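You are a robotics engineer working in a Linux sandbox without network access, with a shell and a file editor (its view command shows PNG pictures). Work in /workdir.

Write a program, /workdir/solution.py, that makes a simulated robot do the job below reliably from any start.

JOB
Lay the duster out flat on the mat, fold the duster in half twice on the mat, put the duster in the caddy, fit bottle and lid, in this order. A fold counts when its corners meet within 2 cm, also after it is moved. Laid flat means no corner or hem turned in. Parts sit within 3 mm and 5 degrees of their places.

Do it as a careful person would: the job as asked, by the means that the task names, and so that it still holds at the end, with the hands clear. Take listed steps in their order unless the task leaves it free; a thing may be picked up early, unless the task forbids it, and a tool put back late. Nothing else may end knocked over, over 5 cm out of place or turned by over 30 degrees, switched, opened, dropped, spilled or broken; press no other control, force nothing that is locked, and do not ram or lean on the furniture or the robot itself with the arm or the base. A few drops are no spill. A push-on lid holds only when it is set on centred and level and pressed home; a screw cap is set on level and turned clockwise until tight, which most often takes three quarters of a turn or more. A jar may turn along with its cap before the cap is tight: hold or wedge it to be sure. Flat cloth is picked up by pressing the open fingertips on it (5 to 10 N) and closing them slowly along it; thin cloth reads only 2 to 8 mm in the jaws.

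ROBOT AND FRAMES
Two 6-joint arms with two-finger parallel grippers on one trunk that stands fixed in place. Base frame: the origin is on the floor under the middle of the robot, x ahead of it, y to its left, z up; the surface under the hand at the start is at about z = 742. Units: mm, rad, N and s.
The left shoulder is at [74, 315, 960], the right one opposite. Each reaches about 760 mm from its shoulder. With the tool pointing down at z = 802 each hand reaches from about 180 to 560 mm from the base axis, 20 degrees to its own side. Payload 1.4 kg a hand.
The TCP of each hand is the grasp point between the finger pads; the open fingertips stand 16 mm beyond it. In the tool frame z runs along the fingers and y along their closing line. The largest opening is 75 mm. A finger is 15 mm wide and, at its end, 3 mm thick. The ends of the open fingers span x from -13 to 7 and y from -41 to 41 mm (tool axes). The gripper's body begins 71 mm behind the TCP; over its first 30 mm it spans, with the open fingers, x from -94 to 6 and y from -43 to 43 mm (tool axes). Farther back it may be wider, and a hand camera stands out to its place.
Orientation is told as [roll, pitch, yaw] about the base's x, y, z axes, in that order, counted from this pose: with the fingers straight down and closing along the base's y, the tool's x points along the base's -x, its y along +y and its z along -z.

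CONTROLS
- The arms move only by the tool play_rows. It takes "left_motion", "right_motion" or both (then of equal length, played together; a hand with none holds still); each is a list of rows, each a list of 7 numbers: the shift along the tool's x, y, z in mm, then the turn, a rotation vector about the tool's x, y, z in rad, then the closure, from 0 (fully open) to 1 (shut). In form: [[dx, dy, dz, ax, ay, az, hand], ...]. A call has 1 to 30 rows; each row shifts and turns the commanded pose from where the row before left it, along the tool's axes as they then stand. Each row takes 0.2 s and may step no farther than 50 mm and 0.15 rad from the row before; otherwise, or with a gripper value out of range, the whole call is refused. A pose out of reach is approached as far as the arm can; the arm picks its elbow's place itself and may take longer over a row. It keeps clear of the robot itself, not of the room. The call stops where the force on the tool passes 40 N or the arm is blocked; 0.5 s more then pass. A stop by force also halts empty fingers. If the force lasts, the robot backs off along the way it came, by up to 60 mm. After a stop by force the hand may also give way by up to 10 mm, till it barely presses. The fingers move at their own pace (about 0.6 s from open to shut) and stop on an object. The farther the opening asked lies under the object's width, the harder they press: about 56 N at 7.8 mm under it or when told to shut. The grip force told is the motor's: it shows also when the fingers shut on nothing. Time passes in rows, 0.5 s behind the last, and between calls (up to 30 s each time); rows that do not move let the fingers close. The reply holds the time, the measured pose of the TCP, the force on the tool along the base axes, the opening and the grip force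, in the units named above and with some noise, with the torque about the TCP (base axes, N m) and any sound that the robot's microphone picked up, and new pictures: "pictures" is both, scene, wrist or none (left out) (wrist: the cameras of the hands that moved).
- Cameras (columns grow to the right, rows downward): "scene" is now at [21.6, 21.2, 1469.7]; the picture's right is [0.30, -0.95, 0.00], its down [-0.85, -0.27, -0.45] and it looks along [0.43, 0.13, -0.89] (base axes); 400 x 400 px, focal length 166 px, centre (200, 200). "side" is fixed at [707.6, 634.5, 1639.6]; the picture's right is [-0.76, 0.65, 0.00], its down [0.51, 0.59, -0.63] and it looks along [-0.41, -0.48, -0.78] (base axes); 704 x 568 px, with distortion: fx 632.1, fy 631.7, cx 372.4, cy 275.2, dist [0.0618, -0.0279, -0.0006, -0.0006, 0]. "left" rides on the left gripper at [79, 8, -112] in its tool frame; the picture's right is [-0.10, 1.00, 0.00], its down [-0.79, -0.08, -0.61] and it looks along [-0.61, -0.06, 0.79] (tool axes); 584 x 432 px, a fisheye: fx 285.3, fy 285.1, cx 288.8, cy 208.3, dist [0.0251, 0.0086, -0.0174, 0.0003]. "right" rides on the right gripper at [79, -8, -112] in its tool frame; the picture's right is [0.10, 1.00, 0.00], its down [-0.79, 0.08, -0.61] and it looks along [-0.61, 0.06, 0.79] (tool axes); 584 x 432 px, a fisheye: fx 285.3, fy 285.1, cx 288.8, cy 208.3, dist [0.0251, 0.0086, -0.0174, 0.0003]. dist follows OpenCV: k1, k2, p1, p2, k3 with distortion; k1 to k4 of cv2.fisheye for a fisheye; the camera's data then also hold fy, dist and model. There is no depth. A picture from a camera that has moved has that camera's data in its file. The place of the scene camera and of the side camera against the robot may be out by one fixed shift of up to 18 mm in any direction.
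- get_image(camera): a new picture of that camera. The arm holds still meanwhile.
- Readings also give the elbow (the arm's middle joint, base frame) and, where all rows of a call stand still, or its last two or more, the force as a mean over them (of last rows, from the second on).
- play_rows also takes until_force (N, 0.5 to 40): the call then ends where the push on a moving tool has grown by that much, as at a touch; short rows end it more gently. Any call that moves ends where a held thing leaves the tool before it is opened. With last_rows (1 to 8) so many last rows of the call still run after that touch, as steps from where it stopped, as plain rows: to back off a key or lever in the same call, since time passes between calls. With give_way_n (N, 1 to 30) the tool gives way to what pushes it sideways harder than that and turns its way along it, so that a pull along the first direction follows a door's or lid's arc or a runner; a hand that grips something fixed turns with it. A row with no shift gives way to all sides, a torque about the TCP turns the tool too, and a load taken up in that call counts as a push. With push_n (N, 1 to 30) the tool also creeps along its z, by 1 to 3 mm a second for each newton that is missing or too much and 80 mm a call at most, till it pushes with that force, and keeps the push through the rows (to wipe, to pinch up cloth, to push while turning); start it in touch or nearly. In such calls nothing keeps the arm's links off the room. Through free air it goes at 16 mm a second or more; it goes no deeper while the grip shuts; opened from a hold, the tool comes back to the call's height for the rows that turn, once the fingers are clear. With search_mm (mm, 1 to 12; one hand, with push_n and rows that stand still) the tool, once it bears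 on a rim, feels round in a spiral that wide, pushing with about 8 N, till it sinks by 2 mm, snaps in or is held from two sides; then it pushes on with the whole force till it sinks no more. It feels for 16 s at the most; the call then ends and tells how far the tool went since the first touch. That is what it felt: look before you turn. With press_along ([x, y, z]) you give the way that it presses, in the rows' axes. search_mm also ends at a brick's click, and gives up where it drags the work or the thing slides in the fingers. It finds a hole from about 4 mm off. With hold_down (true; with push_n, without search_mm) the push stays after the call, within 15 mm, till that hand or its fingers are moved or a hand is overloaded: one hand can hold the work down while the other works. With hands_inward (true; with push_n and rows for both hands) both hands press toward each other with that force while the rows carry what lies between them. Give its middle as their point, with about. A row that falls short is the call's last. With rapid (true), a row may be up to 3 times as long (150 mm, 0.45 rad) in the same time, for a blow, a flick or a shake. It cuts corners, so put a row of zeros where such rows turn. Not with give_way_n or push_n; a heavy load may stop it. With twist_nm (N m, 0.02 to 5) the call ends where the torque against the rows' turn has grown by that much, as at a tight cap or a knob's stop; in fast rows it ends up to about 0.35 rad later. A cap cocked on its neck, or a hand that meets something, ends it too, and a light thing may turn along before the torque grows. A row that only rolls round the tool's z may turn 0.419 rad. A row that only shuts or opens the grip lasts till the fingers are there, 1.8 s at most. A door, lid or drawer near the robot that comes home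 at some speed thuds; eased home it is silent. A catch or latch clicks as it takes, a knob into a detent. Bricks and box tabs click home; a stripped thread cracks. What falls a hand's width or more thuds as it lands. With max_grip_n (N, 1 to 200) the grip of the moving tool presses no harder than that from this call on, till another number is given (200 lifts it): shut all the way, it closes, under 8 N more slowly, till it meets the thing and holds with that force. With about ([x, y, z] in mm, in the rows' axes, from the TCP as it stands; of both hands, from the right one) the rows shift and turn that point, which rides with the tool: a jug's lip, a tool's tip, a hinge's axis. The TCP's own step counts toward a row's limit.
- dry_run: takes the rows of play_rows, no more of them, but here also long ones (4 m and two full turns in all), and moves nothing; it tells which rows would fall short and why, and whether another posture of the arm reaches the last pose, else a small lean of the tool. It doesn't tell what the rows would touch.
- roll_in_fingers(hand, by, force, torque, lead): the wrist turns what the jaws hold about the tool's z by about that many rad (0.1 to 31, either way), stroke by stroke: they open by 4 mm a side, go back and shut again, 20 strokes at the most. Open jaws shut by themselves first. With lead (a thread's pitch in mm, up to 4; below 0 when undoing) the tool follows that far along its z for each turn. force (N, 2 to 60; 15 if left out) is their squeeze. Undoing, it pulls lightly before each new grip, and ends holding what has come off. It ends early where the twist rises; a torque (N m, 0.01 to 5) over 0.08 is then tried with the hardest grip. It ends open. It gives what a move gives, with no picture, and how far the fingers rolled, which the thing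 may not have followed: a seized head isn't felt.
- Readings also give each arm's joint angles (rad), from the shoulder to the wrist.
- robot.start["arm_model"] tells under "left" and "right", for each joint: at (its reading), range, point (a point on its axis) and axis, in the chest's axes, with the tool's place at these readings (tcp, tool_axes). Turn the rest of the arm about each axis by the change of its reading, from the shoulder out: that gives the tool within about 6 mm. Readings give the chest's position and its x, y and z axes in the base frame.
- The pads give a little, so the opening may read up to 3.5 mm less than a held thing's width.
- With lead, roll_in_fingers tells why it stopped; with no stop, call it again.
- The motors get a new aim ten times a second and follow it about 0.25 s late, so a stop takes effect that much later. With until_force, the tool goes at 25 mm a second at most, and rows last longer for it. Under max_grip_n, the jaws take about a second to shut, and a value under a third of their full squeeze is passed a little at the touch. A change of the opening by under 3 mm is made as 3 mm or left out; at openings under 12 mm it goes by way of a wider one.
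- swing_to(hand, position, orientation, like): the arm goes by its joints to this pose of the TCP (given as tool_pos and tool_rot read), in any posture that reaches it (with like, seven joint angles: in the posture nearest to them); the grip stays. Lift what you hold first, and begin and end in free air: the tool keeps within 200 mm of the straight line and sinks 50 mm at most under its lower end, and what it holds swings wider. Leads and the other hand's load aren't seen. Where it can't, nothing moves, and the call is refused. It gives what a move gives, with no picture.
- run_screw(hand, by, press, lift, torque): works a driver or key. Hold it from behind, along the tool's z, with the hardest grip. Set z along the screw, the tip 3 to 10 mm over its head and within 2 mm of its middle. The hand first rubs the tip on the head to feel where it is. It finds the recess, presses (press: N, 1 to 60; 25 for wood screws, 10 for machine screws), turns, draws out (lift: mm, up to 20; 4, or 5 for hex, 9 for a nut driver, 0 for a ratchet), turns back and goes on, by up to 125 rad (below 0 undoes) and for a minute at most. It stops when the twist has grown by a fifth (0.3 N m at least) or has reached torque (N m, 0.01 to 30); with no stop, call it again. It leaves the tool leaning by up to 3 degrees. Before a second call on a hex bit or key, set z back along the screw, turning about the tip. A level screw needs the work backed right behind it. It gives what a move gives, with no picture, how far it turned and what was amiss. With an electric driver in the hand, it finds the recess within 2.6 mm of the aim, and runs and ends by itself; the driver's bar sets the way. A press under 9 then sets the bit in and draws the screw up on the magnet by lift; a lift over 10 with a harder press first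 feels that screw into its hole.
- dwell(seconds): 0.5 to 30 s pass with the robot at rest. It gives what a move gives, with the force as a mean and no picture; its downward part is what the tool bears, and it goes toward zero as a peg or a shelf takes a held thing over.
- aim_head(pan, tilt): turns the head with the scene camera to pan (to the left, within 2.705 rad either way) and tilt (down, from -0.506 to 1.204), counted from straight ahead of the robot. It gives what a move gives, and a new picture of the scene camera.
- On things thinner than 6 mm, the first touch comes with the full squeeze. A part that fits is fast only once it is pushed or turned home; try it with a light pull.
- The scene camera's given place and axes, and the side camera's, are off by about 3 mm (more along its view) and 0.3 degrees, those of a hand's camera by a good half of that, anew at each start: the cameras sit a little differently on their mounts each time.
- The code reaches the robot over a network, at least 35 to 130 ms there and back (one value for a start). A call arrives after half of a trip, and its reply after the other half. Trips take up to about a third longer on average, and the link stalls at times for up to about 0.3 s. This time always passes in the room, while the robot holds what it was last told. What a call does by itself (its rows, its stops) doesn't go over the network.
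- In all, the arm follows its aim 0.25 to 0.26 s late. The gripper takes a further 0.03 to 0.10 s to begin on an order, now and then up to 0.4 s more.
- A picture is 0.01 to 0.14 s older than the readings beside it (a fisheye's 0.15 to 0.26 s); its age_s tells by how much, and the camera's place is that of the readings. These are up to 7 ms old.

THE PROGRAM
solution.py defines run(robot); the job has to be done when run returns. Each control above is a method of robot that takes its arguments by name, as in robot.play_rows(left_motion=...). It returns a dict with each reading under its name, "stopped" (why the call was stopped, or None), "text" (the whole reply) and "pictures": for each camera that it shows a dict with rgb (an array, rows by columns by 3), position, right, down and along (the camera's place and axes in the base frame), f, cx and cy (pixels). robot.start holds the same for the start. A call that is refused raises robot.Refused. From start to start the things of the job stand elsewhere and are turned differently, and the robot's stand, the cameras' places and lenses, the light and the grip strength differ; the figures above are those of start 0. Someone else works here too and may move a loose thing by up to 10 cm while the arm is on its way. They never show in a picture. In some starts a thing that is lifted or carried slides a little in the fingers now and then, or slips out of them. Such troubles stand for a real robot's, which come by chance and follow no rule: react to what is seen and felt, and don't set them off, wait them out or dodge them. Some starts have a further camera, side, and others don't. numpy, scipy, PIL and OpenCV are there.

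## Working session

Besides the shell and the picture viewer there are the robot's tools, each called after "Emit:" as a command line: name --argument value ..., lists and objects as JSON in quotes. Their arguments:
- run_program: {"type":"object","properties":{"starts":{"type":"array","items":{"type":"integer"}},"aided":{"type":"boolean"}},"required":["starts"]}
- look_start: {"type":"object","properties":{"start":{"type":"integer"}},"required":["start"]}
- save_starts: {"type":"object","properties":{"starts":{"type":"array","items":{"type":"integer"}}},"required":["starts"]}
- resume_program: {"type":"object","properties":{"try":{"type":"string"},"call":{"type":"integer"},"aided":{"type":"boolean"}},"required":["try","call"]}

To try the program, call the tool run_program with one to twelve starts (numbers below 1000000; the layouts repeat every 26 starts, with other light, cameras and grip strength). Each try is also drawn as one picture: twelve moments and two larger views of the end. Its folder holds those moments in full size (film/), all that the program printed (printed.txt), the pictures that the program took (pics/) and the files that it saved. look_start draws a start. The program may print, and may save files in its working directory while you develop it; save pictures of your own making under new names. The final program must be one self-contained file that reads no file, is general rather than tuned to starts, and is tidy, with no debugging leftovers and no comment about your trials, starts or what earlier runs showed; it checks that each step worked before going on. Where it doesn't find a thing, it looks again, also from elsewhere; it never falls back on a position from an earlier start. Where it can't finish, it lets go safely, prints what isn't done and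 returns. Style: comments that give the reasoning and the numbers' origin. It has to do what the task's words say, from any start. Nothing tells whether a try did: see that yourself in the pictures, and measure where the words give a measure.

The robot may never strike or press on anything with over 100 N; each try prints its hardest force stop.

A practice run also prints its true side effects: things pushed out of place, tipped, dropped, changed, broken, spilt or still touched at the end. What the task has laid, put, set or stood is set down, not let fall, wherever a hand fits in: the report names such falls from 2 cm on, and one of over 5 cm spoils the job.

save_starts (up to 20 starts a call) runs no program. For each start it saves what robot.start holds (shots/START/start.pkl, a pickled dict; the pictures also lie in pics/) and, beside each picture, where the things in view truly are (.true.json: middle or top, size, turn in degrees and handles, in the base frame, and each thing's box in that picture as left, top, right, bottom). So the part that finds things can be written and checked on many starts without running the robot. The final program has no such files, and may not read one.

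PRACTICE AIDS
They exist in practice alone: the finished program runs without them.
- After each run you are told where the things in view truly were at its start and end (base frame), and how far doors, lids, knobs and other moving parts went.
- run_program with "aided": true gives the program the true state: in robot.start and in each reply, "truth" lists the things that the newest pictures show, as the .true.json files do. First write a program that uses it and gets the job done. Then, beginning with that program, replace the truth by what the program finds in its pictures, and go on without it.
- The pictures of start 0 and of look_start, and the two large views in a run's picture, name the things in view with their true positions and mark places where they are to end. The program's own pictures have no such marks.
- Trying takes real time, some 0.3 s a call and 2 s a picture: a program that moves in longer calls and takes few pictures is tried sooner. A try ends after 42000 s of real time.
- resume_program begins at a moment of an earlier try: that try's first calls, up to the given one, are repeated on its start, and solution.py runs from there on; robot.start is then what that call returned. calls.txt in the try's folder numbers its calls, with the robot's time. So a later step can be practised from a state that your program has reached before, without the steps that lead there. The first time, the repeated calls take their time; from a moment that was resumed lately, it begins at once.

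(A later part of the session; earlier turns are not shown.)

```bash
cd /workdir; cat src/p04_looking.py src/p06_cloth_sight.py src/p07_pinching.py
```

```text
# ----------------------------------------------------------------------------
# Looking
# ----------------------------------------------------------------------------

def scene_view(rig, target):
    """A picture from the head, turned to the target."""
    pan = np.clip(heading(target), -2.7, 2.7)
    tilt = np.clip(np.arctan2(1470 - MAT_Z, norm(target[:2]) - 20), 0, 1.2)   # the head is at z = 1470
    return View(rig.take(rig.robot.aim_head(pan=float(pan), tilt=float(tilt)))["pictures"]["scene"])


def find_mat(view):
    """The mat in a picture from the head, or None."""
    for part in blobs(view.blue(), 300):
        points = view.on_plane(np.argwhere(part)[:, ::-1], MAT_Z)[:, :2]
        centre, size, angle = cv2.minAreaRect(points.astype(np.float32))
        if np.abs(np.array(size) / (2 * MAT_HALF) - 1).max() > 0.15:
            continue
        border = view.on_plane(mat_border(view), MAT_Z)
        first = np.r_[centre, wrap(np.radians(angle), np.pi / 2)]
        border = border[np.abs(Square(first[:2], first[2], MAT_HALF).outside(border)) < 25]
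        if len(border) > 60:
            fit = least_squares(lambda x: Square(x[:2], x[2], MAT_HALF).outside(border), first,
                                loss="soft_l1", f_scale=3, x_scale=[1, 1, 0.005]).x
            return Square(fit[:2], fit[2], MAT_HALF)
    return None


def viewpoint(rig, hand, points, distance, unlike=(), divide=None):
    """A pose from which the hand's camera sees these points steeply and past its shut fingers.

    With `divide`, the arm keeps to its own side of that y, for the other's sake."""
    offset, mount = hand_camera(hand)
    points, now = np.reshape(points, (-1, 3)), rig.angles(hand)
    centre, best = points.mean(0), (np.inf, None)
    home, rng = bearing(hand, centre), np.random.default_rng(0)
    for _ in range(5000):
        rot = turn(rng.uniform(-0.2, 1.0) * at(along(home - np.pi / 2), 0)) @ \
            facing(home + rng.uniform(-2.0, 2.0), rng.uniform(-0.7, 0.3))
        sight = rot @ mount @ unit([rng.uniform(-0.6, 0.6), rng.uniform(-0.5, -0.1), 1])
        eye = centre - sight * distance * rng.uniform(0.85, 1.2)
        p = eye - rot @ offset
        if sight[2] > -0.7 or not reaches(hand, p, rot):
            continue
        c = (points - eye) @ rot @ mount
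        radius = np.hypot(c[:, 0], c[:, 1]) + 1e-9
        uv = (289, 208) + 285 * c[:, :2] * (np.arctan2(radius, c[:, 2]) / radius)[:, None]
        seen = (uv[:, 1] > 12) & (np.hypot(*(uv - (289, 208)).T) < 275) & ~behind_gripper(uv, 0)
        q = inverse(hand, p, rot)[0]
        cost = 8 * (1 - seen.mean()) + 3 * (1 + sight[2]) + abs(norm(eye - centre) / distance - 1)
        cost += 0.1 * np.abs(q - now).max() + sum(max(0.0, 1.5 - norm(eye - v.p) / 100) for v in unlike)
        if cost >= best[0]:
            continue
        shape = balls(hand, q)
        if divide is None:
            apart = gap(shape, balls(OTHER[hand], rig.angles(OTHER[hand])))
        else:
            apart = 2 * (SIDE[hand] * (shape[:, 1] - divide) - shape[:, 3]).min()
        if apart > 30 and rig.room_gap(shape) > 25:
            best = cost, (p, rot)
    if best[1] is None:
        raise Failed("the %s hand finds no place to look from" % hand)
    return best[1]


def park(rig, hands, still=0):
    goals = {hand: rest_stance(hand) for hand in hands
             if norm(rig.arms[hand].goal[0] - rest_stance(hand).pose(hand)[0]) > 1}
    if goals:
        rig.swing(goals, still)


def look_at(rig, hands, points, distance, unlike=()):
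    """Moves these empty hands to good viewpoints and takes a picture with each."""
    divide = float(np.clip(np.mean(points, axis=0)[1], -20, 80)) if len(hands) == 2 else None
    poses = {hand: viewpoint(rig, hand, points, distance, unlike, divide) for hand in hands}
    for hand in hands:
        rig.arms[hand].closure = 1.0
    rig.swing(poses, still=3)
    return [rig.look(hand) for hand in hands]


def spread_over(square, z, count=5):
    grid = np.linspace(-1, 1, count)
    return np.array([at(square.place(square.half * np.array([a, b])), z) for a in grid for b in grid])


def leaflet_boxes(mat, foot):
    """The leaflet stands behind the job's things and leans back; it is 265 mm high."""
    return {"leaflet's foot": (Square(mat.place((foot + 530, 0)), mat.yaw, 500), 830.0),
            "leaflet's top": (Square(mat.place((foot + 585, 0)), mat.yaw, 500), 1010.0)}


def calibrate(rig):
    """Finds the mat, then lets each hand see it from several sides until its pictures hold no surprise."""
    park(rig, SIDE, still=1)
    for target in ((430, 50), (430, 300), (430, -250), (700, 0)):
        rig.mat = find_mat(scene_view(rig, np.array(target, float)))
        if rig.mat is not None:
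            break
    else:
        raise Failed("the mat was not found")
    # Until the things are found, the hands keep above the tallest of them, the bottle.
    rig.room = {"things": (Square(rig.mat.centre, 0, 2000), 846.0), **leaflet_boxes(rig.mat, MAT_HALF)}
    seen, agreed = [], dict.fromkeys(SIDE, 0)
    for _ in range(6):
        seen = seen[-4:] + look_at(rig, SIDE, spread_over(rig.mat, MAT_Z), 430, unlike=seen)
        for hand, view in zip(SIDE, seen[-2:]):
            if view.support < 100 or (agreed[hand] and norm(view.surprise[:3]) > 16):
                rig.arms[hand].calibration, agreed[hand] = Calibration(hand), 0
            else:
                agreed[hand] += 1
        if min(agreed.values()) >= 2:
            break
    else:
        raise Failed("the hands do not see the mat's edges")
    # The head's camera may be out by 18 mm. That now shows as a shift of both arms'
    # bases; moving the mat instead keeps the sums about reach right.
    shift = np.mean([arm.calibration.mean[24:26] for arm in rig.arms.values()], axis=0)
    rig.mat.centre -= shift
    for arm in rig.arms.values():
        arm.calibration.mean[24:26] -= shift
        arm.goal = arm.pose()


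# ----------------------------------------------------------------------------
# Seeing the duster
# ----------------------------------------------------------------------------

DUSTER = 295.0          # its side, as it measures when flat
CLOTH_Z = MAT_Z + 2     # where its hems lie


def borders(mask, origin):
    """The outer border of each part of a map: anticlockwise, a point to each mm."""
    contours, _ = cv2.findContours(mask.astype(np.uint8), cv2.RETR_EXTERNAL, cv2.CHAIN_APPROX_NONE)
    for contour in sorted(contours, key=cv2.contourArea, reverse=True):
        if cv2.contourArea(contour) < 300:
            break
        points = ndimage.gaussian_filter1d(contour[:, 0, ::-1] + origin, 1.0, axis=0, mode="wrap")
        if np.sum(cross2(points, np.roll(points, -1, axis=0))) < 0:
            points = points[::-1]
        points = np.vstack([points, points[:1]])
        way = np.r_[0, np.cumsum(np.linalg.norm(np.diff(points, axis=0), axis=1))]
        yield np.c_[tuple(np.interp(np.arange(0, way[-1]), way, points[:, k]) for k in (0, 1))]


class Spot:
    """A point of the duster's outline, the way out of the cloth there, and where it was seen from."""

    def __init__(self, tip, out, eye):
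        self.tip, self.out, self.eye = at(tip, CLOTH_Z), out, eye


class Corner(Spot):
    """A point that juts out of the duster's outline."""

    def __init__(self, border, index, eye):
        steps, ways, feet, self.runs, self.hems = np.arange(1, 200), [], [], [], []
        for side in (1, -1):
            edge = border[(index + side * steps) % len(border)]
            foot, way = edge[4:24].mean(0), unit(edge[14:24].mean(0) - edge[4:14].mean(0))
            straight = (np.abs(cross2(way, edge - foot)) < 2 + 0.08 * steps) & ((edge - foot) @ way > 0.9 * steps - 20)
            self.runs.append(int(np.argmin(np.r_[straight, False])))
            self.hems.append(edge)
            ways.append(way)
            feet.append(foot)
        self.ways = ways    # along its two hems; the cloth is on the first one's left and the second one's right
        self.angle = float(np.arccos(np.clip(ways[0] @ ways[1], -1, 1)))
        super().__init__(border[index], unit([ways[0][1] - ways[1][1], ways[1][0] - ways[0][0]] - ways[0] - ways[1]), eye)
        self.apex = feet[0] + ways[0] * cross2(feet[1] - feet[0], ways[1]) / max(cross2(ways[0], ways[1]), 0.1)
        self.blunt = norm(self.apex - border[index])
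        self.creases = 0.0

    def hem_spot(self, hem, distance):
        edge = self.hems[hem]
        way = unit(edge[distance + 20] - edge[distance - 20])
        return Spot(edge[distance], left_of(way) * (1 if hem else -1), self.eye)

    def rate(self):
        """0 to 1: how much it looks like a true corner that lies free.

        Those are square, sharp, smooth, and their hems run straight for a while.
        A fold that meets a hem looks much the same, but shows a crease or a round tip."""
        square = 0.25 + 0.75 * min(ramp(self.angle, 2.3, 1.75), 0.5 + 0.5 * ramp(self.angle, 0.8, 1.25))
        sharp = 0.3 + 0.7 * ramp(self.blunt * np.sin(self.angle / 2), 5.5, 2.5)
        free = 0.25 + 0.45 * ramp(min(self.runs), 20, 60) + 0.3 * ramp(max(self.runs), 40, 130)
        self.quality = square * sharp * free * (0.45 + 0.55 * ramp(self.creases, 0.05, 0.02))


class Sighting:
    """The duster in one picture, as a map of the mat's plane with 1 mm to a cell."""

    def __init__(self, view, centre, half):
        cells = np.arange(-half, half + 1.0)
        grid = np.stack(np.meshgrid(centre[0] + cells, centre[1] + cells, [CLOTH_Z], indexing="ij"), -1)[:, :, 0]
        uv = view.project(grid).reshape(len(cells), len(cells), 2).astype(np.float32)

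        def mapped(image):
            return cv2.remap(image.astype(np.float32), uv, None, cv2.INTER_LINEAR)

        self.origin, inside = grid[0, 0, :2], view.inside(uv)
        self.cloth = inside & (mapped(view.yellowness()) > 0.11)
        self.hidden = ~inside | (mapped(view.covered & ~view.yellow() & ~view.blue()) > 0.5)
        self.hidden &= ndimage.binary_dilation(ndimage.binary_erosion(self.hidden, iterations=3), iterations=4)
        self.blind = ndimage.binary_dilation(self.hidden, iterations=4)
        self.cloth = ndimage.binary_fill_holes(self.cloth)
        shade = cv2.GaussianBlur(np.log(mapped(view.smooth[..., :2].sum(2)) + 10), (0, 0), 1.5)
        slope = np.hypot(*np.gradient(shade))
        within = ndimage.binary_erosion(self.cloth, iterations=6)
        self.corners = []
        for border in borders(self.cloth, self.origin):
            ahead, behind = np.roll(border, -14, axis=0) - border, border - np.roll(border, 14, axis=0)
            bend = np.arctan2(cross2(behind, ahead), np.sum(behind * ahead, axis=1))
            for index in np.flatnonzero((bend > 0.5) & (bend == ndimage.maximum_filter1d(bend, 25, mode="wrap"))):
                if self.blind[self.cell(border[(index + np.arange(-10, 11)) % len(border)])].any():
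                    continue
                corner = Corner(border, index, view.p)
                near = within & (np.linalg.norm(grid - corner.tip, axis=2) < 42)
                corner.creases = float(np.percentile(slope[near], 95)) if near.any() else 1.0
                corner.rate()
                self.corners.append(corner)

    def cell(self, points):
        index = np.clip(np.round(np.asarray(points)[..., :2] - self.origin).astype(int), 0, len(self.cloth) - 1)
        return index[..., 0], index[..., 1]


def meeting(eyes, points):
    """Where the rays from the eyes through the points pass nearest to each other, and by how much they miss."""
    across = [np.eye(3) - np.outer(*[unit(p - eye)] * 2) for eye, p in zip(eyes, points)]
    spot = np.linalg.solve(sum(across) + 1e-9 * np.eye(3), sum(a @ eye for a, eye in zip(across, eyes)))
    return spot, 2 * max(norm(a @ (spot - eye)) for a, eye in zip(across, eyes))


class Duster:
    """What one or two pictures tell of the duster: outline, area and corners."""

    def __init__(self, views, centre, half=MAT_HALF + 90):
        sightings = [Sighting(view, centre, half) for view in views]
        # A raised part hides some mat behind it, but another piece for each camera.
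        mask = np.any([s.cloth for s in sightings], axis=0) & np.all([s.cloth | s.blind for s in sightings], axis=0)
        parts = blobs(mask, 2500)
        if not parts:
            raise Failed("the duster was not found")
        first, last, self.eye = sightings[0], sightings[-1], views[0].p
        self.border = next(borders(parts[0], first.origin))
        self.spread = parts[0].sum() / DUSTER**2
        self.centre = np.argwhere(parts[0]).mean(0) + first.origin
        self.unseen = int(np.sum(first.blind[first.cell(self.border)] & last.blind[last.cell(self.border)]))
        self.corners, left_over = [], sorted(last.corners if last is not first else [], key=lambda c: -c.quality)
        for corner in sorted(first.corners, key=lambda c: -c.quality):
            for twin in left_over:
                spot, miss = meeting((corner.eye, twin.eye), (corner.tip, twin.tip))
                if miss < 6 and MAT_Z - 10 < spot[2] < MAT_Z + 50 and corner.out @ twin.out > 0.7:
                    left_over.remove(twin)
                    corner.tip, corner.out = spot, unit(corner.out + twin.out)
                    # What stands off the mat mostly has other layers under it.
                    corner.quality = (corner.quality + twin.quality) / 2 * (0.5 + 0.5 * ramp(spot[2], 775, 752))
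                    break
            else:
                corner.quality *= 0.9 if last is first or last.blind[last.cell(corner.tip)] else 0.4
            self.corners.append(corner)
        for corner in left_over:
            corner.quality *= 0.9 if first.blind[first.cell(corner.tip)] else 0.4
        self.corners = [c for c in self.corners + left_over
                        if np.linalg.norm(self.border - c.tip[:2], axis=1).min() < 22]
        self.corners.sort(key=lambda c: -c.quality)

    def rectangle(self, way):
        """The rectangle that its outline follows best, with its first axis nearest to this direction."""
        centre, size, angle = cv2.minAreaRect(self.border.astype(np.float32))
        turns = int(np.round(wrap(heading(way) - np.radians(angle)) / (np.pi / 2)))
        first = np.r_[centre, np.radians(angle) + turns * np.pi / 2, np.roll(size, turns) / 2]
        x = least_squares(lambda x: Square(x[:2], x[2], x[3:]).outside(self.border), first,
                          loss="soft_l1", f_scale=2, x_scale=[1, 1, 0.01, 1, 1]).x
        return Square(x[:2], x[2], x[3:])

    def bulge(self, a, b):
        """How far the outline strays from the straight line between two of its points."""
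        i, j = sorted(int(np.argmin(np.linalg.norm(self.border - p[:2], axis=1))) for p in (a, b))
        arcs = self.border[i:j + 1], np.vstack([self.border[j:], self.border[:i + 1]])
        return min(float(np.abs(cross2(unit((b - a)[:2]), arc - a[:2])).max()) for arc in arcs)


# ----------------------------------------------------------------------------
# Pinching the duster
# ----------------------------------------------------------------------------

PRESS = 6.0         # N; the task says 5 to 10
HELD = 0.9          # empty jaws read 0, one doubled layer about 1.6 mm
# Ways to pinch a corner, closing along one of its hems: how far the jaws' middle is along
# that hem and in from it, and their opening. The next is tried when one gets no hold.
PINCHES = [(23, 14, 40), (39, 16, 44), (31, 14, 48)]


def survey(rig, hands, square, distance=420):
    """Looks at the duster where it should be, and again from elsewhere if part of it is hidden."""
    duster, views = None, []
    for _ in range(3):
        views += look_at(rig, hands, spread_over(square, MAT_Z), distance, unlike=views)
        try:
            duster = Duster(views[-len(hands):], rig.mat.centre)
        except Failed:
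            square, distance = rig.mat, 480
            continue
        if duster.unseen < 15 or len(hands) == 1:
            break
        square = Square(duster.centre, 0, np.abs(duster.border - duster.centre).max())
    if duster is None:
        raise Failed("the duster was not found on the mat")
    return duster


def stances_at(rig, hand, tips, yaws):
    """Ways to set both fingertips down at this place at about one of these yaws, as (cost, stance), the best first.

    Far places need the hand swung forward, which works only when it faces away from its shoulder."""
    found, home = [], bearing(hand, tips)
    wanted = wrap(np.array(yaws) - home)
    for yaw in {*np.clip(wanted[:, None] + (0, 0.2, -0.2, 0.45, -0.45, 0.8, -0.8), -1.8, 1.8).ravel()}:
        for pitch in sorted(np.arange(-0.4, 0.81, 0.05), key=abs):
            # A swung hand stands on one edge of its fingers, which should be the one at this place.
            edge = at(5 * np.clip(pitch / 0.15, -1, 1) * along(home + yaw), 6 * abs(np.sin(pitch)))
            stance = Stance(tips + edge, home + yaw, pitch)
            pose = stance.leant(hand, 0)
            if reaches(hand, *pose, spare=20) and reaches(hand, *stance.moved(25 * UP).leant(hand, 0)):
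                if rig.room_gap(balls(hand, inverse(hand, *pose)[0])) > 0:
                    found.append((2.5 * np.abs(yaw - wanted).min() + 0.8 * abs(pitch), stance))
                break
    return sorted(found, key=lambda f: f[0])


class Grip:
    """A hand's way of pinching the duster by a spot of its outline.

    The hand shifts by `draw` while the jaws shut, so that the finger on the
    side of the duster's body stays put and only the other one gathers cloth."""

    def __init__(self, spot, stance, bite, draw, cost):
        self.spot, self.stance, self.bite, self.cost = spot, stance, bite, cost
        self.draw = float(draw @ left_of(along(stance.yaw)))

    def shift(self, stance):
        return at(self.draw * left_of(along(stance.yaw)), 0)

    def shut(self):
        return self.stance.moved(self.shift(self.stance))


def grips_at(rig, hand, spot, offset, closing, bite, drawn=False, cost=0.0):
    """Grips at an offset from the spot that close along a direction, the best first."""
    tips = at(spot.tip[:2] + offset, MAT_Z)
    if any(box.distance(tips) < bite / 2 + 8 for box, _ in rig.room.values()):
        return []
    return [Grip(spot, stance, bite, drawn * bite / 2 * closing, cost + more)
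            for more, stance in stances_at(rig, hand, tips, heading(closing) + np.array([-0.5, 0.5]) * np.pi)]


def spot_grips(rig, hand, spot, style, toward=None):
    """Grips for a corner or a point of a hem, the best first; if it can, the hand closes along the way `toward`.

    The weave bends easily only along the hems, so the jaws close along one."""
    reach, inset, bite = PINCHES[style % len(PINCHES)]
    if not isinstance(spot, Corner):
        return grips_at(rig, hand, spot, -inset * spot.out, left_of(spot.out), bite)
    if spot.angle < 1.1:    # several layers rolled to a point
        return grips_at(rig, hand, spot, -32 * spot.out, left_of(spot.out), 45)
    grips = []
    for way, run, side in zip(spot.ways, spot.runs, (1, -1)):
        offset = (reach + inset * max(1 / np.tan(spot.angle), 0)) * way + side * inset * left_of(way)
        cost = 0.6 * ramp(run, 70, 30) + (0 if toward is None else 0.8 * abs(cross2(way, unit(toward))))
        if toward is not None and DEV.get('side'): cost += 1.6 * abs(way @ unit(toward)) #DEV
        grips += grips_at(rig, hand, spot, offset, way, bite, drawn=True, cost=cost)
    return sorted(grips, key=lambda grip: grip.cost)


def holding(rig):
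    return [hand for hand, arm in rig.arms.items() if arm.closure == 1 and HELD < arm.width < 20]


def find_again(view, spot):
    """How far from where it was seen before a close look shows the spot; None if the duster is not there."""
    sighting, shifts = Sighting(view, spot.tip, 90), []
    if isinstance(spot, Corner):
        for other in sighting.corners:
            point, miss = meeting((spot.eye, other.eye), (spot.tip, other.tip))
            level = view.on_plane(view.project(other.tip), spot.tip[2])[0]
            # Two looks from much the same side don't tell the height.
            crossed = norm(np.cross(unit(point - spot.eye), unit(point - other.eye))) > 0.35
            tip = point if crossed and miss < 5 and MAT_Z - 4 < point[2] < MAT_Z + 40 else level
            if other.out @ spot.out > 0.6 and norm(tip[:2] - spot.tip[:2]) < 24:
                shifts.append(at(tip - spot.tip, 0))
    else:
        steps = np.arange(-20.0, 21.0)
        cells = sighting.cell(spot.tip[:2] + np.outer(steps, spot.out))
        cloth = sighting.cloth[cells]
        edges = np.flatnonzero(cloth[:-1] & ~cloth[1:] & ~sighting.blind[cells][1:])
        shifts = [at(steps[edge] * spot.out, 0) for edge in edges]
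    if shifts:
        return min(shifts, key=norm)
    inner, outer = (sighting.cell(spot.tip[:2] + reach * spot.out) for reach in (-14, 25))
    return np.zeros(3) if (sighting.cloth | sighting.hidden)[inner] and not sighting.cloth[outer] else None


def pinch(rig, grips, force=PRESS):
    """Pinches up the duster with {hand: grip}, and tells which hands got hold of it.

    Someone may have moved it while the arm was on its way, so each hand looks again from close by."""
    for hand, grip in grips.items():
        rig.arms[hand].closure, rig.arms[hand].grip = 1 - grip.bite / OPENING, grip
    rig.swing({hand: grip.stance.moved(at(-12 * along(grip.stance.yaw), 75)) for hand, grip in grips.items()}, still=3)
    shifts = {hand: find_again(rig.look(hand), grip.spot) for hand, grip in grips.items()}
    if any(shift is None for shift in shifts.values()):
        say('not there', shifts) #DEV
        return []

    def over(height):
        return {hand: grip.stance.moved(shifts[hand] + height * UP) for hand, grip in grips.items()}

    rig.line((over(40), 25), (over(12), 14), still=1)
    rig.settle(grips, tries=1)
    rig.line((over(2), 10))
    rig.press(grips, force)
    dev_pinch(rig, grips, shifts) #DEV
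    rig.rub({hand: grip.shift(grip.stance) for hand, grip in grips.items()}, dict.fromkeys(grips, 0), force, 6, still=2)
    say('shut', [rig.arms[h].width for h in grips]) #DEV
    rig.line((rig.shifted(grips, 10 * UP), 8), (rig.shifted(grips, 30 * UP), 15))
    say('lifted', [rig.arms[h].width for h in grips]) #DEV
    return [hand for hand in grips if hand in holding(rig)]


def take_hold(rig, grips, style):
    """Pinches; a hand that misses tries the other ways of pinching its spot."""
    pinch(rig, grips)
    for hand, grip in grips.items():
        for other in range(style + 1, style + len(PINCHES)):
            if hand in holding(rig):
                break
            # Like the first in yaw, as the way on was planned with that.
            choices = [g for g in spot_grips(rig, hand, grip.spot, other) if rig.path_clearance({hand: [g.shut().pose(hand)]}) > 0]
            if choices:
                pinch(rig, {hand: min(choices, key=lambda g: g.cost + abs(wrap(g.stance.yaw - grip.stance.yaw)))})
    return holding(rig)


def let_go(rig, hands):
    """Opens on the mat as the pinch closed, which smooths its ridge out again, and rises."""
    arms = {hand: rig.arms[hand] for hand in hands}
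    back = {hand: -arm.grip.shift(arm.stance) for hand, arm in arms.items()}
    rig.press(hands, 2.5)
    dev_look(rig, hands, 'landed') #DEV
    rig.rub(back, {hand: arm.grip.bite for hand, arm in arms.items()}, 2.5, 5)
    dev_look(rig, hands, 'opened') #DEV
    if DEV.get('release') == 1: rig.line((rig.shifted(hands, 5 * UP), 5), ({h: a.stance.moved(2.2 * back[h] + 5 * UP) for h, a in arms.items()}, 10)) #DEV
    if DEV.get('release') == 2: rig.rub({h: 2.2 * b for h, b in back.items()}, {hand: arm.grip.bite for hand, arm in arms.items()}, 1.5, 6) #DEV
    rig.line((rig.shifted(hands, 20 * UP), 10), (rig.shifted(hands, 100 * UP), 40))


def retreat(rig):
    """After a knock or a failed step: lets go, and gets both hands up and away."""
    for _ in range(3):
        try:
            rig.grip(dict.fromkeys(SIDE, 55), still=2, max_grip_n=200)
            rig.follow({hand: [raised(hand, *arm.goal)] for hand, arm in rig.arms.items()})
            park(rig, SIDE)
            return
        except Failed as failure:
            print("while backing off:", failure)
```

```bash
cd /workdir; cat src/p08_opening.py src/p09_folding.py src/p11_main.py src/dev.py e6.py
```

```text
# ----------------------------------------------------------------------------
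# Opening the duster out
# ----------------------------------------------------------------------------

def work_square(rig):
    """Where the duster is laid out: well on the mat, and as near both arms as that allows."""
    return Square(rig.floor.nearest((430, 0), DUSTER / 2 + 15), rig.floor.yaw, DUSTER / 2)


def draw_out(rig, hand):
    """Lifts the duster by one hand and trails it across the mat, ending low and still holding it."""
    floor, stance = rig.floor, rig.arms[hand].stance
    near, wide = max(floor.local(np.array([300.0, 0.0]))[0], -160), SIDE[hand] * (floor.half[1] - 25)
    start, end, middle = floor.place((near + 180, -wide)), floor.place((near, wide)), work_square(rig).centre
    park(rig, [OTHER[hand]])

    def over(place, height, yaw, most=1.8):
        return {hand: Stance(at(place, MAT_Z + height), wrist_yaw(hand, place, yaw, most))}

    # It is lifted over the middle of the mat, where a slip does no harm. Its diagonal is 417 mm.
    rig.line((over((stance.tips[:2] + middle) / 2, 200, stance.yaw), 35), (over(middle, 425, stance.yaw, 0.8), 40))
    if hand in holding(rig):
        back = heading(start - end)
        rig.line((over(start, 425, back, 0.3), 40), still=1)
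        rig.line((over(start + 100 * unit(end - start), 385, back, 0.5), 30), (over(end, 90, back, 1.0), 30))


class Spreading:
    """The way in which both hands, from these stances, lift the duster, stretch it and lay it down."""

    TOP = MAT_Z + DUSTER + 20

    def __init__(self, rig, stances, body):
        self.rig, self.stances, self.floor = rig, stances, rig.floor
        left, right = stances["left"].tips[:2], stances["right"].tips[:2]
        self.width, self.middle = norm(left - right), (left + right) / 2
        self.twist = wrap(self.floor.yaw + np.pi / 2 - heading(left - right))
        # The held hem is drawn away from the robot or toward it, whichever keeps the same
        # face up: turning the duster over would twist the corners in the jaws.
        self.way = 1 if cross2(unit(left - right), body - self.middle) > -25 else -1
        # Along the mat: a run of 400 mm drags the far hem 100 mm, as far as the arms' reach allows.
        origin = self.floor.local(np.zeros(2))[0]
        self.end = self.way * np.clip(self.way * (origin + 430) + 170, 110, 190)
        self.start = np.clip(self.end - 400 * self.way, origin + 200, min(MAT_HALF + 15, origin + 720))
        self.hang = np.clip(self.start, origin + 300, origin + 480)

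    def yaw(self, hand, place, share=1.0):
        """The hand's yaw, counted from its bearing, when it has turned along with the duster."""
        stance = self.stances[hand]
        home = bearing(hand, stance.tips)
        return wrap(stance.yaw - home) + share * self.twist + home - bearing(hand, place)

    def hold(self, middle, z, width, share=1.0):
        across = along(self.floor.yaw + np.pi / 2 - (1 - share) * self.twist) * width / 2
        places = {hand: middle + side * across for hand, side in SIDE.items()}
        return {hand: Stance(at(p, z), bearing(hand, p) + np.clip(self.yaw(hand, p, share), -1.8, 1.8))
                for hand, p in places.items()}

    def hold_at(self, ahead, z, width):
        """The hold so far along the mat; a wide one moves toward the mat's middle."""
        play = max(self.floor.half[1] - 15 - max(width, DUSTER) / 2, 0)
        return self.hold(self.floor.place((ahead, np.clip(self.floor.local(np.zeros(2))[1], -play, play))), z, width)

    def lift(self):
        width = max(self.width - 12, min(self.width, 220))
        top = self.hold_at(self.hang, self.TOP, width)
        centre = (top["left"].tips + top["right"].tips)[:2] / 2
        return [(self.hold(self.middle + (centre - self.middle) * share, z, width, share), 35)
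                for share, z in ((0.1, 860), (0.4, 960), (0.8, 1030))] + [(top, 35)]

    def landing(self, width):
        """The stances at the end, and how far the hands must turn against the duster to have them."""
        ends, cost = self.hold_at(self.end, MAT_Z + 3, width), 0.0
        for hand, stance in ends.items():
            found = stances_at(self.rig, hand, stance.tips, [stance.yaw]) or [(2.5, stance)]
            ends[hand] = found[0][1]
            cost += abs(wrap(ends[hand].yaw - bearing(hand, stance.tips)) - self.yaw(hand, stance.tips))
        return ends, cost

    def is_clear(self):
        return self.rig.path_clearance(straight(self.stances, self.lift())) > 0

    def stretch(self):
        """Parts the hands until the soft arms stay behind their command, and tells the width."""
        arms = self.rig.arms
        width = norm(arms["left"].stance.tips - arms["right"].stance.tips)
        while width < DUSTER * np.sqrt(2) and len(holding(self.rig)) == 2:
            width += 20
            self.rig.line((self.hold_at(self.hang, self.TOP, width), 10), still=1)
            reached = norm(arms["left"].tips() - arms["right"].tips())
            say('stretch', width, reached, arms['left'].force, arms['right'].force) #DEV
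            if width - reached > 13:
                return reached - 4
        return width

    def run(self):
        rig, way = self.rig, self.way
        rig.line(*self.lift())
        width = self.stretch()
        dev_look(rig, [], 'hang') #DEV
        if len(holding(rig)) < 2:
            return
        ends = self.landing(width)[0]
        back, out = at(-way * self.floor.axes[0], 0), at(self.floor.axes[1], 0)
        high = MAT_Z + (275 if way > 0 else 245)
        say('lay way', way, 'start', float(self.start), 'end', float(self.end), 'twist', self.twist, 'width', width, 'release', DEV.get('release')) #DEV
        # The free hem meets the mat while the hands move on, so it trails instead of curling
        # under. The hands land moving a little toward each other, so the corners trail too.
        rig.line((self.hold_at(self.start, high + 25, width), 30), (self.hold_at(self.start + 130 * way, high - 55, width), 26),
                 ({hand: s.moved(45 * back + 28 * UP) for hand, s in ends.items()}, 30),
                 ({hand: s.moved(10 * back + 10 * UP) for hand, s in ends.items()}, 15),
                 ({hand: s.moved(-3 * SIDE[hand] * out) for hand, s in ends.items()}, 6))
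        let_go(rig, SIDE)


def best_pair(rig, duster, least, style):
    """Grips for both hands on what is most likely one hem, or None if no pair is worth `least`."""
    pairs = []
    for i, a in enumerate(duster.corners[:5]):
        for b in duster.corners[i + 1:9]:
            length = norm(a.tip - b.tip)
            worth = a.quality * (0.35 + 0.65 * ramp(b.quality, 0, 0.8))
            worth *= 0.3 + 0.7 * ramp(duster.bulge(a.tip, b.tip), 30, 12)
            worth *= 0.15 + 0.85 * ramp(length, 170, 265) * ramp(length, 330, 307)
            if worth > least and 200 < length < 370:
                pairs += [(worth, a, b), (worth, b, a)]
    best = least, None
    for worth, left, right in sorted(pairs, key=lambda p: -p[0]):
        if worth <= best[0] or left.tip[1] < right.tip[1] - 110:
            continue
        choices = [(a, b) for a in spot_grips(rig, "left", left, style, (right.tip - left.tip)[:2])[:6]
                   for b in spot_grips(rig, "right", right, style, (left.tip - right.tip)[:2])[:6]]
        for a, b in sorted(choices, key=lambda pair: pair[0].cost + pair[1].cost)[:14]:
            spreading = Spreading(rig, {"left": a.shut(), "right": b.shut()}, duster.centre)
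            value = worth * np.exp(-0.12 * (a.cost + b.cost) - 0.1 * abs(spreading.twist))
            if value > best[0]:
                value *= np.exp(-0.25 * spreading.landing(250)[1])
            if value > best[0] and spreading.is_clear():
                best = value, {"left": a, "right": b}
    say('pair', best[0], least) #DEV
    return best[1]


def best_first_grip(rig, duster, style, hem):
    """One hand's grip on the likeliest corner, or on its longer hem; the hand on the mat's side trails it out more easily."""
    best = 0.0, None
    for corner in duster.corners[:6]:
        longer = int(np.argmax(corner.runs))
        spot = corner.hem_spot(longer, min(corner.runs[longer] - 25, 110)) if hem and corner.runs[longer] > 75 else corner
        for hand in SIDE:
            for grip in spot_grips(rig, hand, spot, style)[:1]:
                value = corner.quality * np.exp(-0.25 * grip.cost + SIDE[hand] * (rig.mat.centre[1] - 40) / 500)
                best = max(best, (value, {hand: grip}), key=lambda b: b[0])
    return best[1]


def best_second_grip(rig, hand, duster, style):
    """The free hand's grip on the trailed-out duster: the held corner's neighbour, if that shows.

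    The opposite corner would give two stacked triangles, so a point on one of its hems is taken instead."""
    held, spots, best = rig.arms[OTHER[hand]].stance, [], (0.0, None)
    for corner in duster.corners[:8]:
        length = norm(corner.tip - held.tips)
        if length > 335:
            spots.append((0.15 * corner.quality, corner))
            spots += [(corner.quality * (0.3 + 0.6 * ramp(run, 75, 155)), corner.hem_spot(hem, min(run - 25, 130)))
                      for hem, run in enumerate(corner.runs) if run >= 75]
        elif length > 205:
            spots.append((corner.quality * (0.6 + 1.6 * ramp(length, 215, 245) * ramp(length, 305, 280)), corner))
    for worth, spot in sorted(spots, key=lambda s: -s[0]):
        for grip in spot_grips(rig, hand, spot, style)[:5] if worth > best[0] else []:
            if Spreading(rig, {hand: grip.shut(), OTHER[hand]: held}, duster.centre).is_clear():
                best = max(best, (worth * np.exp(-0.15 * grip.cost), {hand: grip}), key=lambda b: b[0])
                break
    return best[1]


def spread_once(rig, duster, stuck, style):
    """One round of opening the duster out. Every round tends to free more of its hem and corners."""
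    best = duster.corners[0].quality if duster.corners else 0
    least = max(best * (0.22 - 0.18 * ramp(duster.spread, 0.4, 0.8)), 0.02)
    grips = None if stuck else best_pair(rig, duster, least, style)
    if grips is None:
        grips = best_first_grip(rig, duster, style, hem=stuck % 2 == 0 and stuck > 0)
        if grips is None:
            raise Failed("no corner of the duster is in reach")
        park(rig, [hand for hand in SIDE if hand not in grips])
    hands = take_hold(rig, grips, style)
    if len(hands) == 1:
        draw_out(rig, hands[0])
        free = OTHER[hands[0]]
        if hands[0] in holding(rig):
            duster = survey(rig, [free], Square(work_square(rig).place((-20, 50 * SIDE[free])), 0, 140), 380)
            grips = best_second_grip(rig, free, duster, style)
            if grips is not None:
                take_hold(rig, grips, style)
    if len(holding(rig)) == 2:
        Spreading(rig, {hand: arm.stance for hand, arm in rig.arms.items()}, duster.centre).run()
    for hand in holding(rig):
        # With one hand left on it, it is trailed out and set down rather than dropped.
        if rig.arms[hand].stance.tips[2] > MAT_Z + 100:
            draw_out(rig, hand)
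        rig.line(({hand: rig.arms[hand].stance.raised_to(MAT_Z + 3)}, 18))
        let_go(rig, [hand])


def flat_corners(duster, mat):
    """The four corners (near right, far right, far left, near left) if the duster lies flat, else None.

    A corner that is turned in leaves a blunt outline and short sides; a turned-in hem or a pleat, too little area."""
    if duster.spread < 0.93 or duster.unseen:
        return None
    corners = sorted(duster.corners[:4], key=lambda c: heading(mat.axes @ (c.tip[:2] - duster.centre)))
    if len(corners) < 4 or any(c.quality < 0.25 or mat.outside(c.tip) > 0 for c in corners):
        return None
    for a, b in zip(corners, corners[1:] + corners[:1]):
        if abs(norm(a.tip - b.tip) - DUSTER) > 18 or duster.bulge(a.tip, b.tip) > 12:
            return None
    return corners


def flatten(rig, rounds=14):
    """Opens the duster out until it lies flat on the mat, and returns how it lies."""
    work, before, stuck = work_square(rig), 0.0, 0
    for number in range(rounds):
        try:
            duster = survey(rig, SIDE, Square(work.centre, work.yaw, work.half + 25))
            style = 0
            if dev_round(rig, duster): return duster #DEV
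            style = DEV['style'] #DEV
            if flat_corners(duster, rig.mat) is not None:
                return duster
            # A round that opened nothing would only repeat itself: two layers were pinched as one.
            failed = duster.spread < min(before + 0.03, 0.62)
            stuck, before = stuck + failed, 0.0 if failed else duster.spread
            spread_once(rig, duster, stuck * failed, style)
        except Failed as failure:
            print("while opening out the duster:", failure)
            say('FAILED', failure) #DEV
            retreat(rig)
    raise Failed("the duster does not lie flat")


# ----------------------------------------------------------------------------
# Folding the duster and putting it away
#
# A fold is draped: the duster is pinched on its middle line and lifted, so
# that its halves hang against each other, and is then laid down trailing.
# ----------------------------------------------------------------------------

FOLD_BITE = 44.0


def drape(rig, hands, end, way):
    """Lifts what the hands hold, and lays it down along `way` until the middle of the hold is at `end`."""
    stances = {hand: rig.arms[hand].stance for hand in hands}
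    middle = np.mean([stance.tips[:2] for stance in stances.values()], axis=0)

    def over(place, height):
        return {hand: stance.moved(at(place - middle, 0)).raised_to(MAT_Z + height) for hand, stance in stances.items()}

    # Half of the duster less the ridge in the jaws hangs about 128 mm; the run drags it 110 mm further.
    start = end - 240 * way
    start[0] = max(start[0], 215)   # nearer than this the hands meet the robot's beam
    rig.line((over(middle, 165), 20), still=2)
    dev_look(rig, hands, 'draped') #DEV
    if len(holding(rig)) < len(hands):
        raise Failed("the duster slipped out of the jaws")
    rig.line((over(start, 150), 25), (over(start + 70 * way, 108), 20), (over(end - 35 * way, 26), 20), (over(end, 12), 12), still=1)
    rig.settle(hands, tries=1)
    dev_look(rig, hands, 'laid') #DEV
    # The ridge that was in the jaws still stands; the rear finger tips it over forward.
    rig.grip(dict.fromkeys(hands, 26), still=1)
    dev_look(rig, hands, 'opened') #DEV
    rig.line((over(end + 42 * way, 12), 10), (over(end + 46 * way, 100), 30))


def check_fold(rig, around, way, size):
    """The folded duster's rectangle. Corners that miss each other by 2 cm make it 1 cm longer, or skew."""
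    duster = survey(rig, SIDE, Square(around, rig.floor.yaw, np.array(size) / 2 + 25), 360)
    box = duster.rectangle(way)
    stray = box.outside(duster.border)
    dev_fold(rig, duster, box, stray) #DEV
    return box


def fold_once(rig, duster):
    """Both hands fold the flat duster by the middles of its side hems; the fold ends at the far side."""
    box, grips = duster.rectangle(rig.floor.axes[0]), {}
    way = box.axes[0]
    for hand, side in SIDE.items():
        spot = Spot(box.place((0, side * box.half[1])), side * box.axes[1], duster.eye)
        choices = grips_at(rig, hand, spot, -15 * spot.out, way, FOLD_BITE)
        if not choices:
            raise Failed("the duster's hem is out of reach")
        grips[hand] = choices[0]
    for _ in range(2):
        pinch(rig, grips)
        if len(holding(rig)) == 2:
            break
        rig.line((rig.shifted(grips, -28 * UP), 12))
        let_go(rig, SIDE)
    else:
        raise Failed("the hands got no hold on the duster's hems")
    middle = rig.floor.nearest((400, box.centre[1]), (DUSTER / 4 + 25, DUSTER / 2 + 5))
    drape(rig, SIDE, middle + (DUSTER / 4 - 18) * way, way)
    return check_fold(rig, middle, way, (DUSTER / 2, DUSTER))


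def fold_again(rig, strip):
    """One hand folds the strip by its middle; the fold ends at the caddy's side."""
    way = -strip.axes[1]
    middle = rig.floor.nearest(strip.place((0, -70)), DUSTER / 4 + 30)
    end = middle + (DUSTER / 4 - 18) * way
    spot = Spot(strip.place((strip.half[0], 0)), strip.axes[0], at(strip.centre, 1100))
    choices = [(grip.cost + (grip.stance.moved(at(end - strip.centre, 12)).lean(hand) or 0), hand, grip)
               for hand in SIDE for grip in grips_at(rig, hand, spot, strip.centre - spot.tip[:2], way, FOLD_BITE)[:1]]
    if not choices:
        raise Failed("the folded duster is out of reach")
    _, hand, grip = min(choices, key=lambda choice: choice[0])
    park(rig, [OTHER[hand]])
    if not pinch(rig, {hand: grip}, force=8):
        raise Failed("the hand got no hold on the folded duster")
    drape(rig, [hand], end, way)
    return check_fold(rig, middle, strip.axes[0], (DUSTER / 2, DUSTER / 2))


def put_away(rig, packet):
    """Takes the folded duster by its last fold and trails it over the caddy's rim, which keeps its layers together."""
    locate_caddy(rig)
    hand, caddy = "right", rig.caddy
    spot = Spot(packet.place((0, -packet.half[1])), -packet.axes[1], at(packet.centre, 1100))
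    choices = grips_at(rig, hand, spot, -17 * spot.out, -spot.out, FOLD_BITE, drawn=True)
    if DEV.get('edge'): choices = grips_at(rig, hand, spot, -15 * spot.out, left_of(spot.out), FOLD_BITE) #DEV
    park(rig, [OTHER[hand]])
    if not choices or not pinch(rig, {hand: choices[0]}, force=8):
        raise Failed("the hand got no hold on the folded duster")
    stance = rig.arms[hand].stance
    way = max([*caddy.axes, *-caddy.axes], key=lambda axis: axis @ spot.out)
    yaw = stance.yaw + wrap(heading(way) - heading(spot.out))

    def over(past, z):
        return {hand: Stance(at(caddy.centre + (past - RIM_HALF) * way, z), yaw)}

    rig.line(({hand: stance.moved(at(-50 * spot.out, 140))}, 18), (over(-25, 925), 25), still=1)
    dev_look(rig, [hand], 'carried') #DEV
    if hand not in holding(rig):
        raise Failed("the duster slipped out of the jaws")
    rig.line((over(60, 880), 18), (over(130, 790), 16), (over(158, 757), 10), still=1)
    dev_look(rig, [hand], 'inside') #DEV
    rig.grip({hand: 20}, still=2)
    rig.line((over(166, 764), 8), (over(166, 860), 20))
    duster = Duster(look_at(rig, [hand], spread_over(caddy, 770), 330), caddy.centre, 150)
    box = duster.rectangle(caddy.axes[0])
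    dev_fold(rig, duster, box, box.outside(duster.border)) #DEV


def run(robot):
    rig = Rig(robot)
    calibrate(rig)
    take_stock(rig)
    put_away(rig, fold_again(rig, fold_once(rig, flatten(rig))))
    for part in (Bottle, Lid):
        fit_part(rig, part)
    park(rig, SIDE)


# ---- development only ----
import pickle, os, time
DEV = dict(views=[], truth=None, t=0, calls=0, log=[], rig=None)
def say(*a):
    s = ' '.join(np.array2string(np.asarray(x), precision=1, suppress_small=True) if isinstance(x, np.ndarray) else ('%.2f' % x if isinstance(x, float) else str(x)) for x in a)
    with open('dev.txt', 'a') as f: f.write('[%d %.0fs] %s\n' % (DEV['calls'], DEV['t'], s))
class TimeUp(BaseException): pass
class Spy:
    def __init__(s, robot): s.r = robot; s.start = robot.start; s.Refused = robot.Refused; DEV['truth'] = robot.start.get('truth')
    def __getattr__(s, n):
        f = getattr(s.r, n)
        def g(**k):
            if DEV['t'] > DEV.get('limit', 1e9): raise TimeUp()
            r = f(**k); DEV['calls'] += 1; DEV['t'] = r.get('t', DEV['t'])
            if r.get('truth'):
                old = {t['name'] + ('T' if 'top' in t else ''): t for t in DEV['truth'] or []}
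                old.update({t['name'] + ('T' if 'top' in t else ''): t for t in r['truth']}); DEV['truth'] = list(old.values())
            if r.get('stopped'): say('STOPPED', r['stopped'], '|', r.get('text','')[:0])
            if 'sound' in r.get('text', '') or 'heard' in r.get('text', ''): say('SOUND', [l for l in r['text'].split('\n') if 'sound' in l or 'heard' in l])
            return r
        return g
def truth(name, top=False):
    for t in DEV['truth'] or []:
        if t['name'] == name and ('top' in t) == top: return t
def keep(view, label=''):
    d = {k: (np.packbits(v) if k == 'covered' else v) for k, v in view.__dict__.items() if k not in ('smooth', 'share', 'rgb')}
    os.makedirs('views', exist_ok=True); n = len(DEV['views']); DEV['views'].append(0)
    cv2.imwrite('views/%03d.png' % n, view.rgb[:, :, ::-1])
    pickle.dump((d, label, DEV['truth'], DEV['calls'], DEV['rig'] and DEV['rig'].mat and DEV['rig'].mat.__dict__), open('views/%03d.pkl' % n, 'wb'))
    du = truth('duster')
    say('view', n, label, getattr(view, 'hand', ''), getattr(view, 'support', ''), *([view.surprise * [1, 1, 1, 57, 57, 57]] if hasattr(view, 'surprise') else []), *([np.array(du['own_corners']).astype(int).tolist(), du['lies_open']] if du else []))
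    return view
_look = Rig.look
def _look2(self, hand, *a, **k):
    DEV['rig'] = self
    import sys
    v=_look(self, hand, *a, **k); v.hand=hand; v.width=self.arms[hand].width
    return keep(v, sys._getframe(1).f_code.co_name.replace('<listcomp>','look_at'))
Rig.look = _look2
def side_view(rig, label='side'):
    try: keep(View(rig.robot.get_image(camera='side')['pictures']['side']), label)
    except rig.robot.Refused: pass
def _flat(o):
    if isinstance(o, Spy): return None
    if type(o).__name__ in globals() and hasattr(o, '__dict__'): return ('__obj__', type(o).__name__, _flat(o.__dict__))
    if isinstance(o, dict): return {k: _flat(v) for k, v in o.items()}
    if isinstance(o, (list, tuple)): return type(o)(_flat(v) for v in o)
    return o
def _unflat(o):
    if isinstance(o, tuple) and len(o) == 3 and isinstance(o[0], str) and o[0] == '__obj__':
        x = object.__new__(globals()[o[1]]); x.__dict__.update(_unflat(o[2])); return x
    if isinstance(o, dict): return {k: _unflat(v) for k, v in o.items()}
    if isinstance(o, (list, tuple)): return type(o)(_unflat(v) for v in o)
    return o
def save_state(obj, name):
    pickle.dump((_flat(obj), DEV['truth']), open('state_%s.pkl' % name, 'wb')); say('STATE', name)
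def load_state(path, robot):
    obj, DEV['truth'] = pickle.load(open(path, 'rb')); obj = _unflat(obj); getattr(obj, 'rig', obj).robot = robot; return obj
try: DEV['var']=int(os.getcwd().split('start')[-1].split('_')[0])
except Exception: DEV['var']=0
def offset(rig):
    return at(rig.mat.centre-np.array(truth('mat',True)['top'][:2]),0)
def own(rig):
    return np.array(truth('duster')['own_corners'])+offset(rig)
def dev_pinch(rig,grips,shifts):
    for h,g in grips.items():
        c=g.spot; d=np.linalg.norm(own(rig)[:,:2]-c.tip[:2]-shifts[h][:2],axis=1) if truth('duster') else np.zeros(1)
        say('PINCH',h,type(c).__name__,c.tip,'q',float(getattr(c,'quality',0)),'angle',float(getattr(c,'angle',0)),'own',int(d.argmin()),float(d.min()),'bite',g.bite,'draw',g.draw,'cost',float(g.cost),'yaw',int(np.degrees(wrap(g.stance.yaw))),'pitch',g.stance.pitch,'shift',shifts[h],'err',rig.arms[h].tips()-g.stance.tips-shifts[h],'F',rig.arms[h].force)
def dev_look(rig,hands,label):
    if not DEV.get('looks',1): return
    for h in hands:
        v=View(rig.robot.get_image(camera=h)['pictures'][h]); a=rig.arms[h]; a.calibration.correct(v,a.read,a.q,a.lag(),None); v.hand=h; v.width=a.width
        keep(v,label); say('  tips',h,a.tips(),'w',a.width)
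    if label in ('hang','draped','carried','inside'):
        keep(View(rig.robot.get_image(camera='scene')['pictures']['scene']),label+'_scene'); side_view(rig,label+'_side')
def gaps(rig):
    c=own(rig); return np.array([np.linalg.norm(c[i]-c[j]) for i,j in ((0,1),(1,2),(2,3),(3,0),(0,2),(1,3))])
def dev_fold(rig,duster,box,stray):
    say('FOLD size',2*box.half,'at',box.centre,'yaw',box.yaw,'stray',float(stray.min()),float(stray.max()),'spread',duster.spread,*(['gaps',gaps(rig),'top',truth('duster')['top_z'],'open',truth('duster')['lies_open']] if truth('duster') else []))
def dev_part(rig,hand,part):
    rig.look(hand,learn=False); dev_parts(rig)
def dev_parts(rig):
    if truth('caddy'):
        c=Square(truth('caddy',True)['top'],np.radians(truth('caddy',True)['yaw']+90),0)
        say('  TRUE', *[x for n in ('polish bottle','caddy lid') for x in (n,c.local(truth(n)['centre']),truth(n)['foot_top_z'],truth(n)['yaw'],truth(n)['tilt'])],'caddy',truth('caddy')['centre'],truth('caddy')['yaw'])
def dev_round(rig,duster):
    n=DEV['round']=DEV.get('round',-1)+1; k=DEV['var']+n
    DEV['style']=k%3; DEV['side']=(DEV['var']//3+n)%4==3; DEV['release']=(DEV['var']//3+k)%3
    flat=flat_corners(duster,rig.mat) is not None; du=truth('duster')
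    say('ROUND',n,'spread',duster.spread,*(['true',du['lies_open'],'top',du['top_z'],'gaps',gaps(rig)] if du else []),'unseen',duster.unseen,[round(float(c.quality),2) for c in duster.corners[:6]],'FLAT' if flat else '', 'style',DEV['style'],DEV['side'],DEV['release'])
    return DEV.get('stop',lambda d:False)(duster)
def run(robot):
    robot=Spy(robot); rig=Rig(robot); DEV['limit']=470; DEV['edge']=DEV['var']%2
    try:
        calibrate(rig); DEV['rig']=rig; take_stock(rig)
        DEV['stop']=lambda d: DEV['t']>290 or (DEV['t']>235 and d.spread>.85)
        try:
            d=flatten(rig); say('FLATTEN ENDED',d.spread)
            if d.spread>.75:
                s=fold_once(rig,d); say('DONE fold1'); p=fold_again(rig,s); say('DONE fold2'); put_away(rig,p); say('DONE away')
        except Failed as e: say('FAILED cloth',e); retreat(rig)
        DEV['limit']=DEV['t']+300
        for part in (Bottle,Lid):
            try: fit_part(rig,part); say('DONE',part.name)
            except Failed as e: say('GAVE UP',e)
            dev_parts(rig)
        park(rig,SIDE)
    except TimeUp: say('TIME UP')
```

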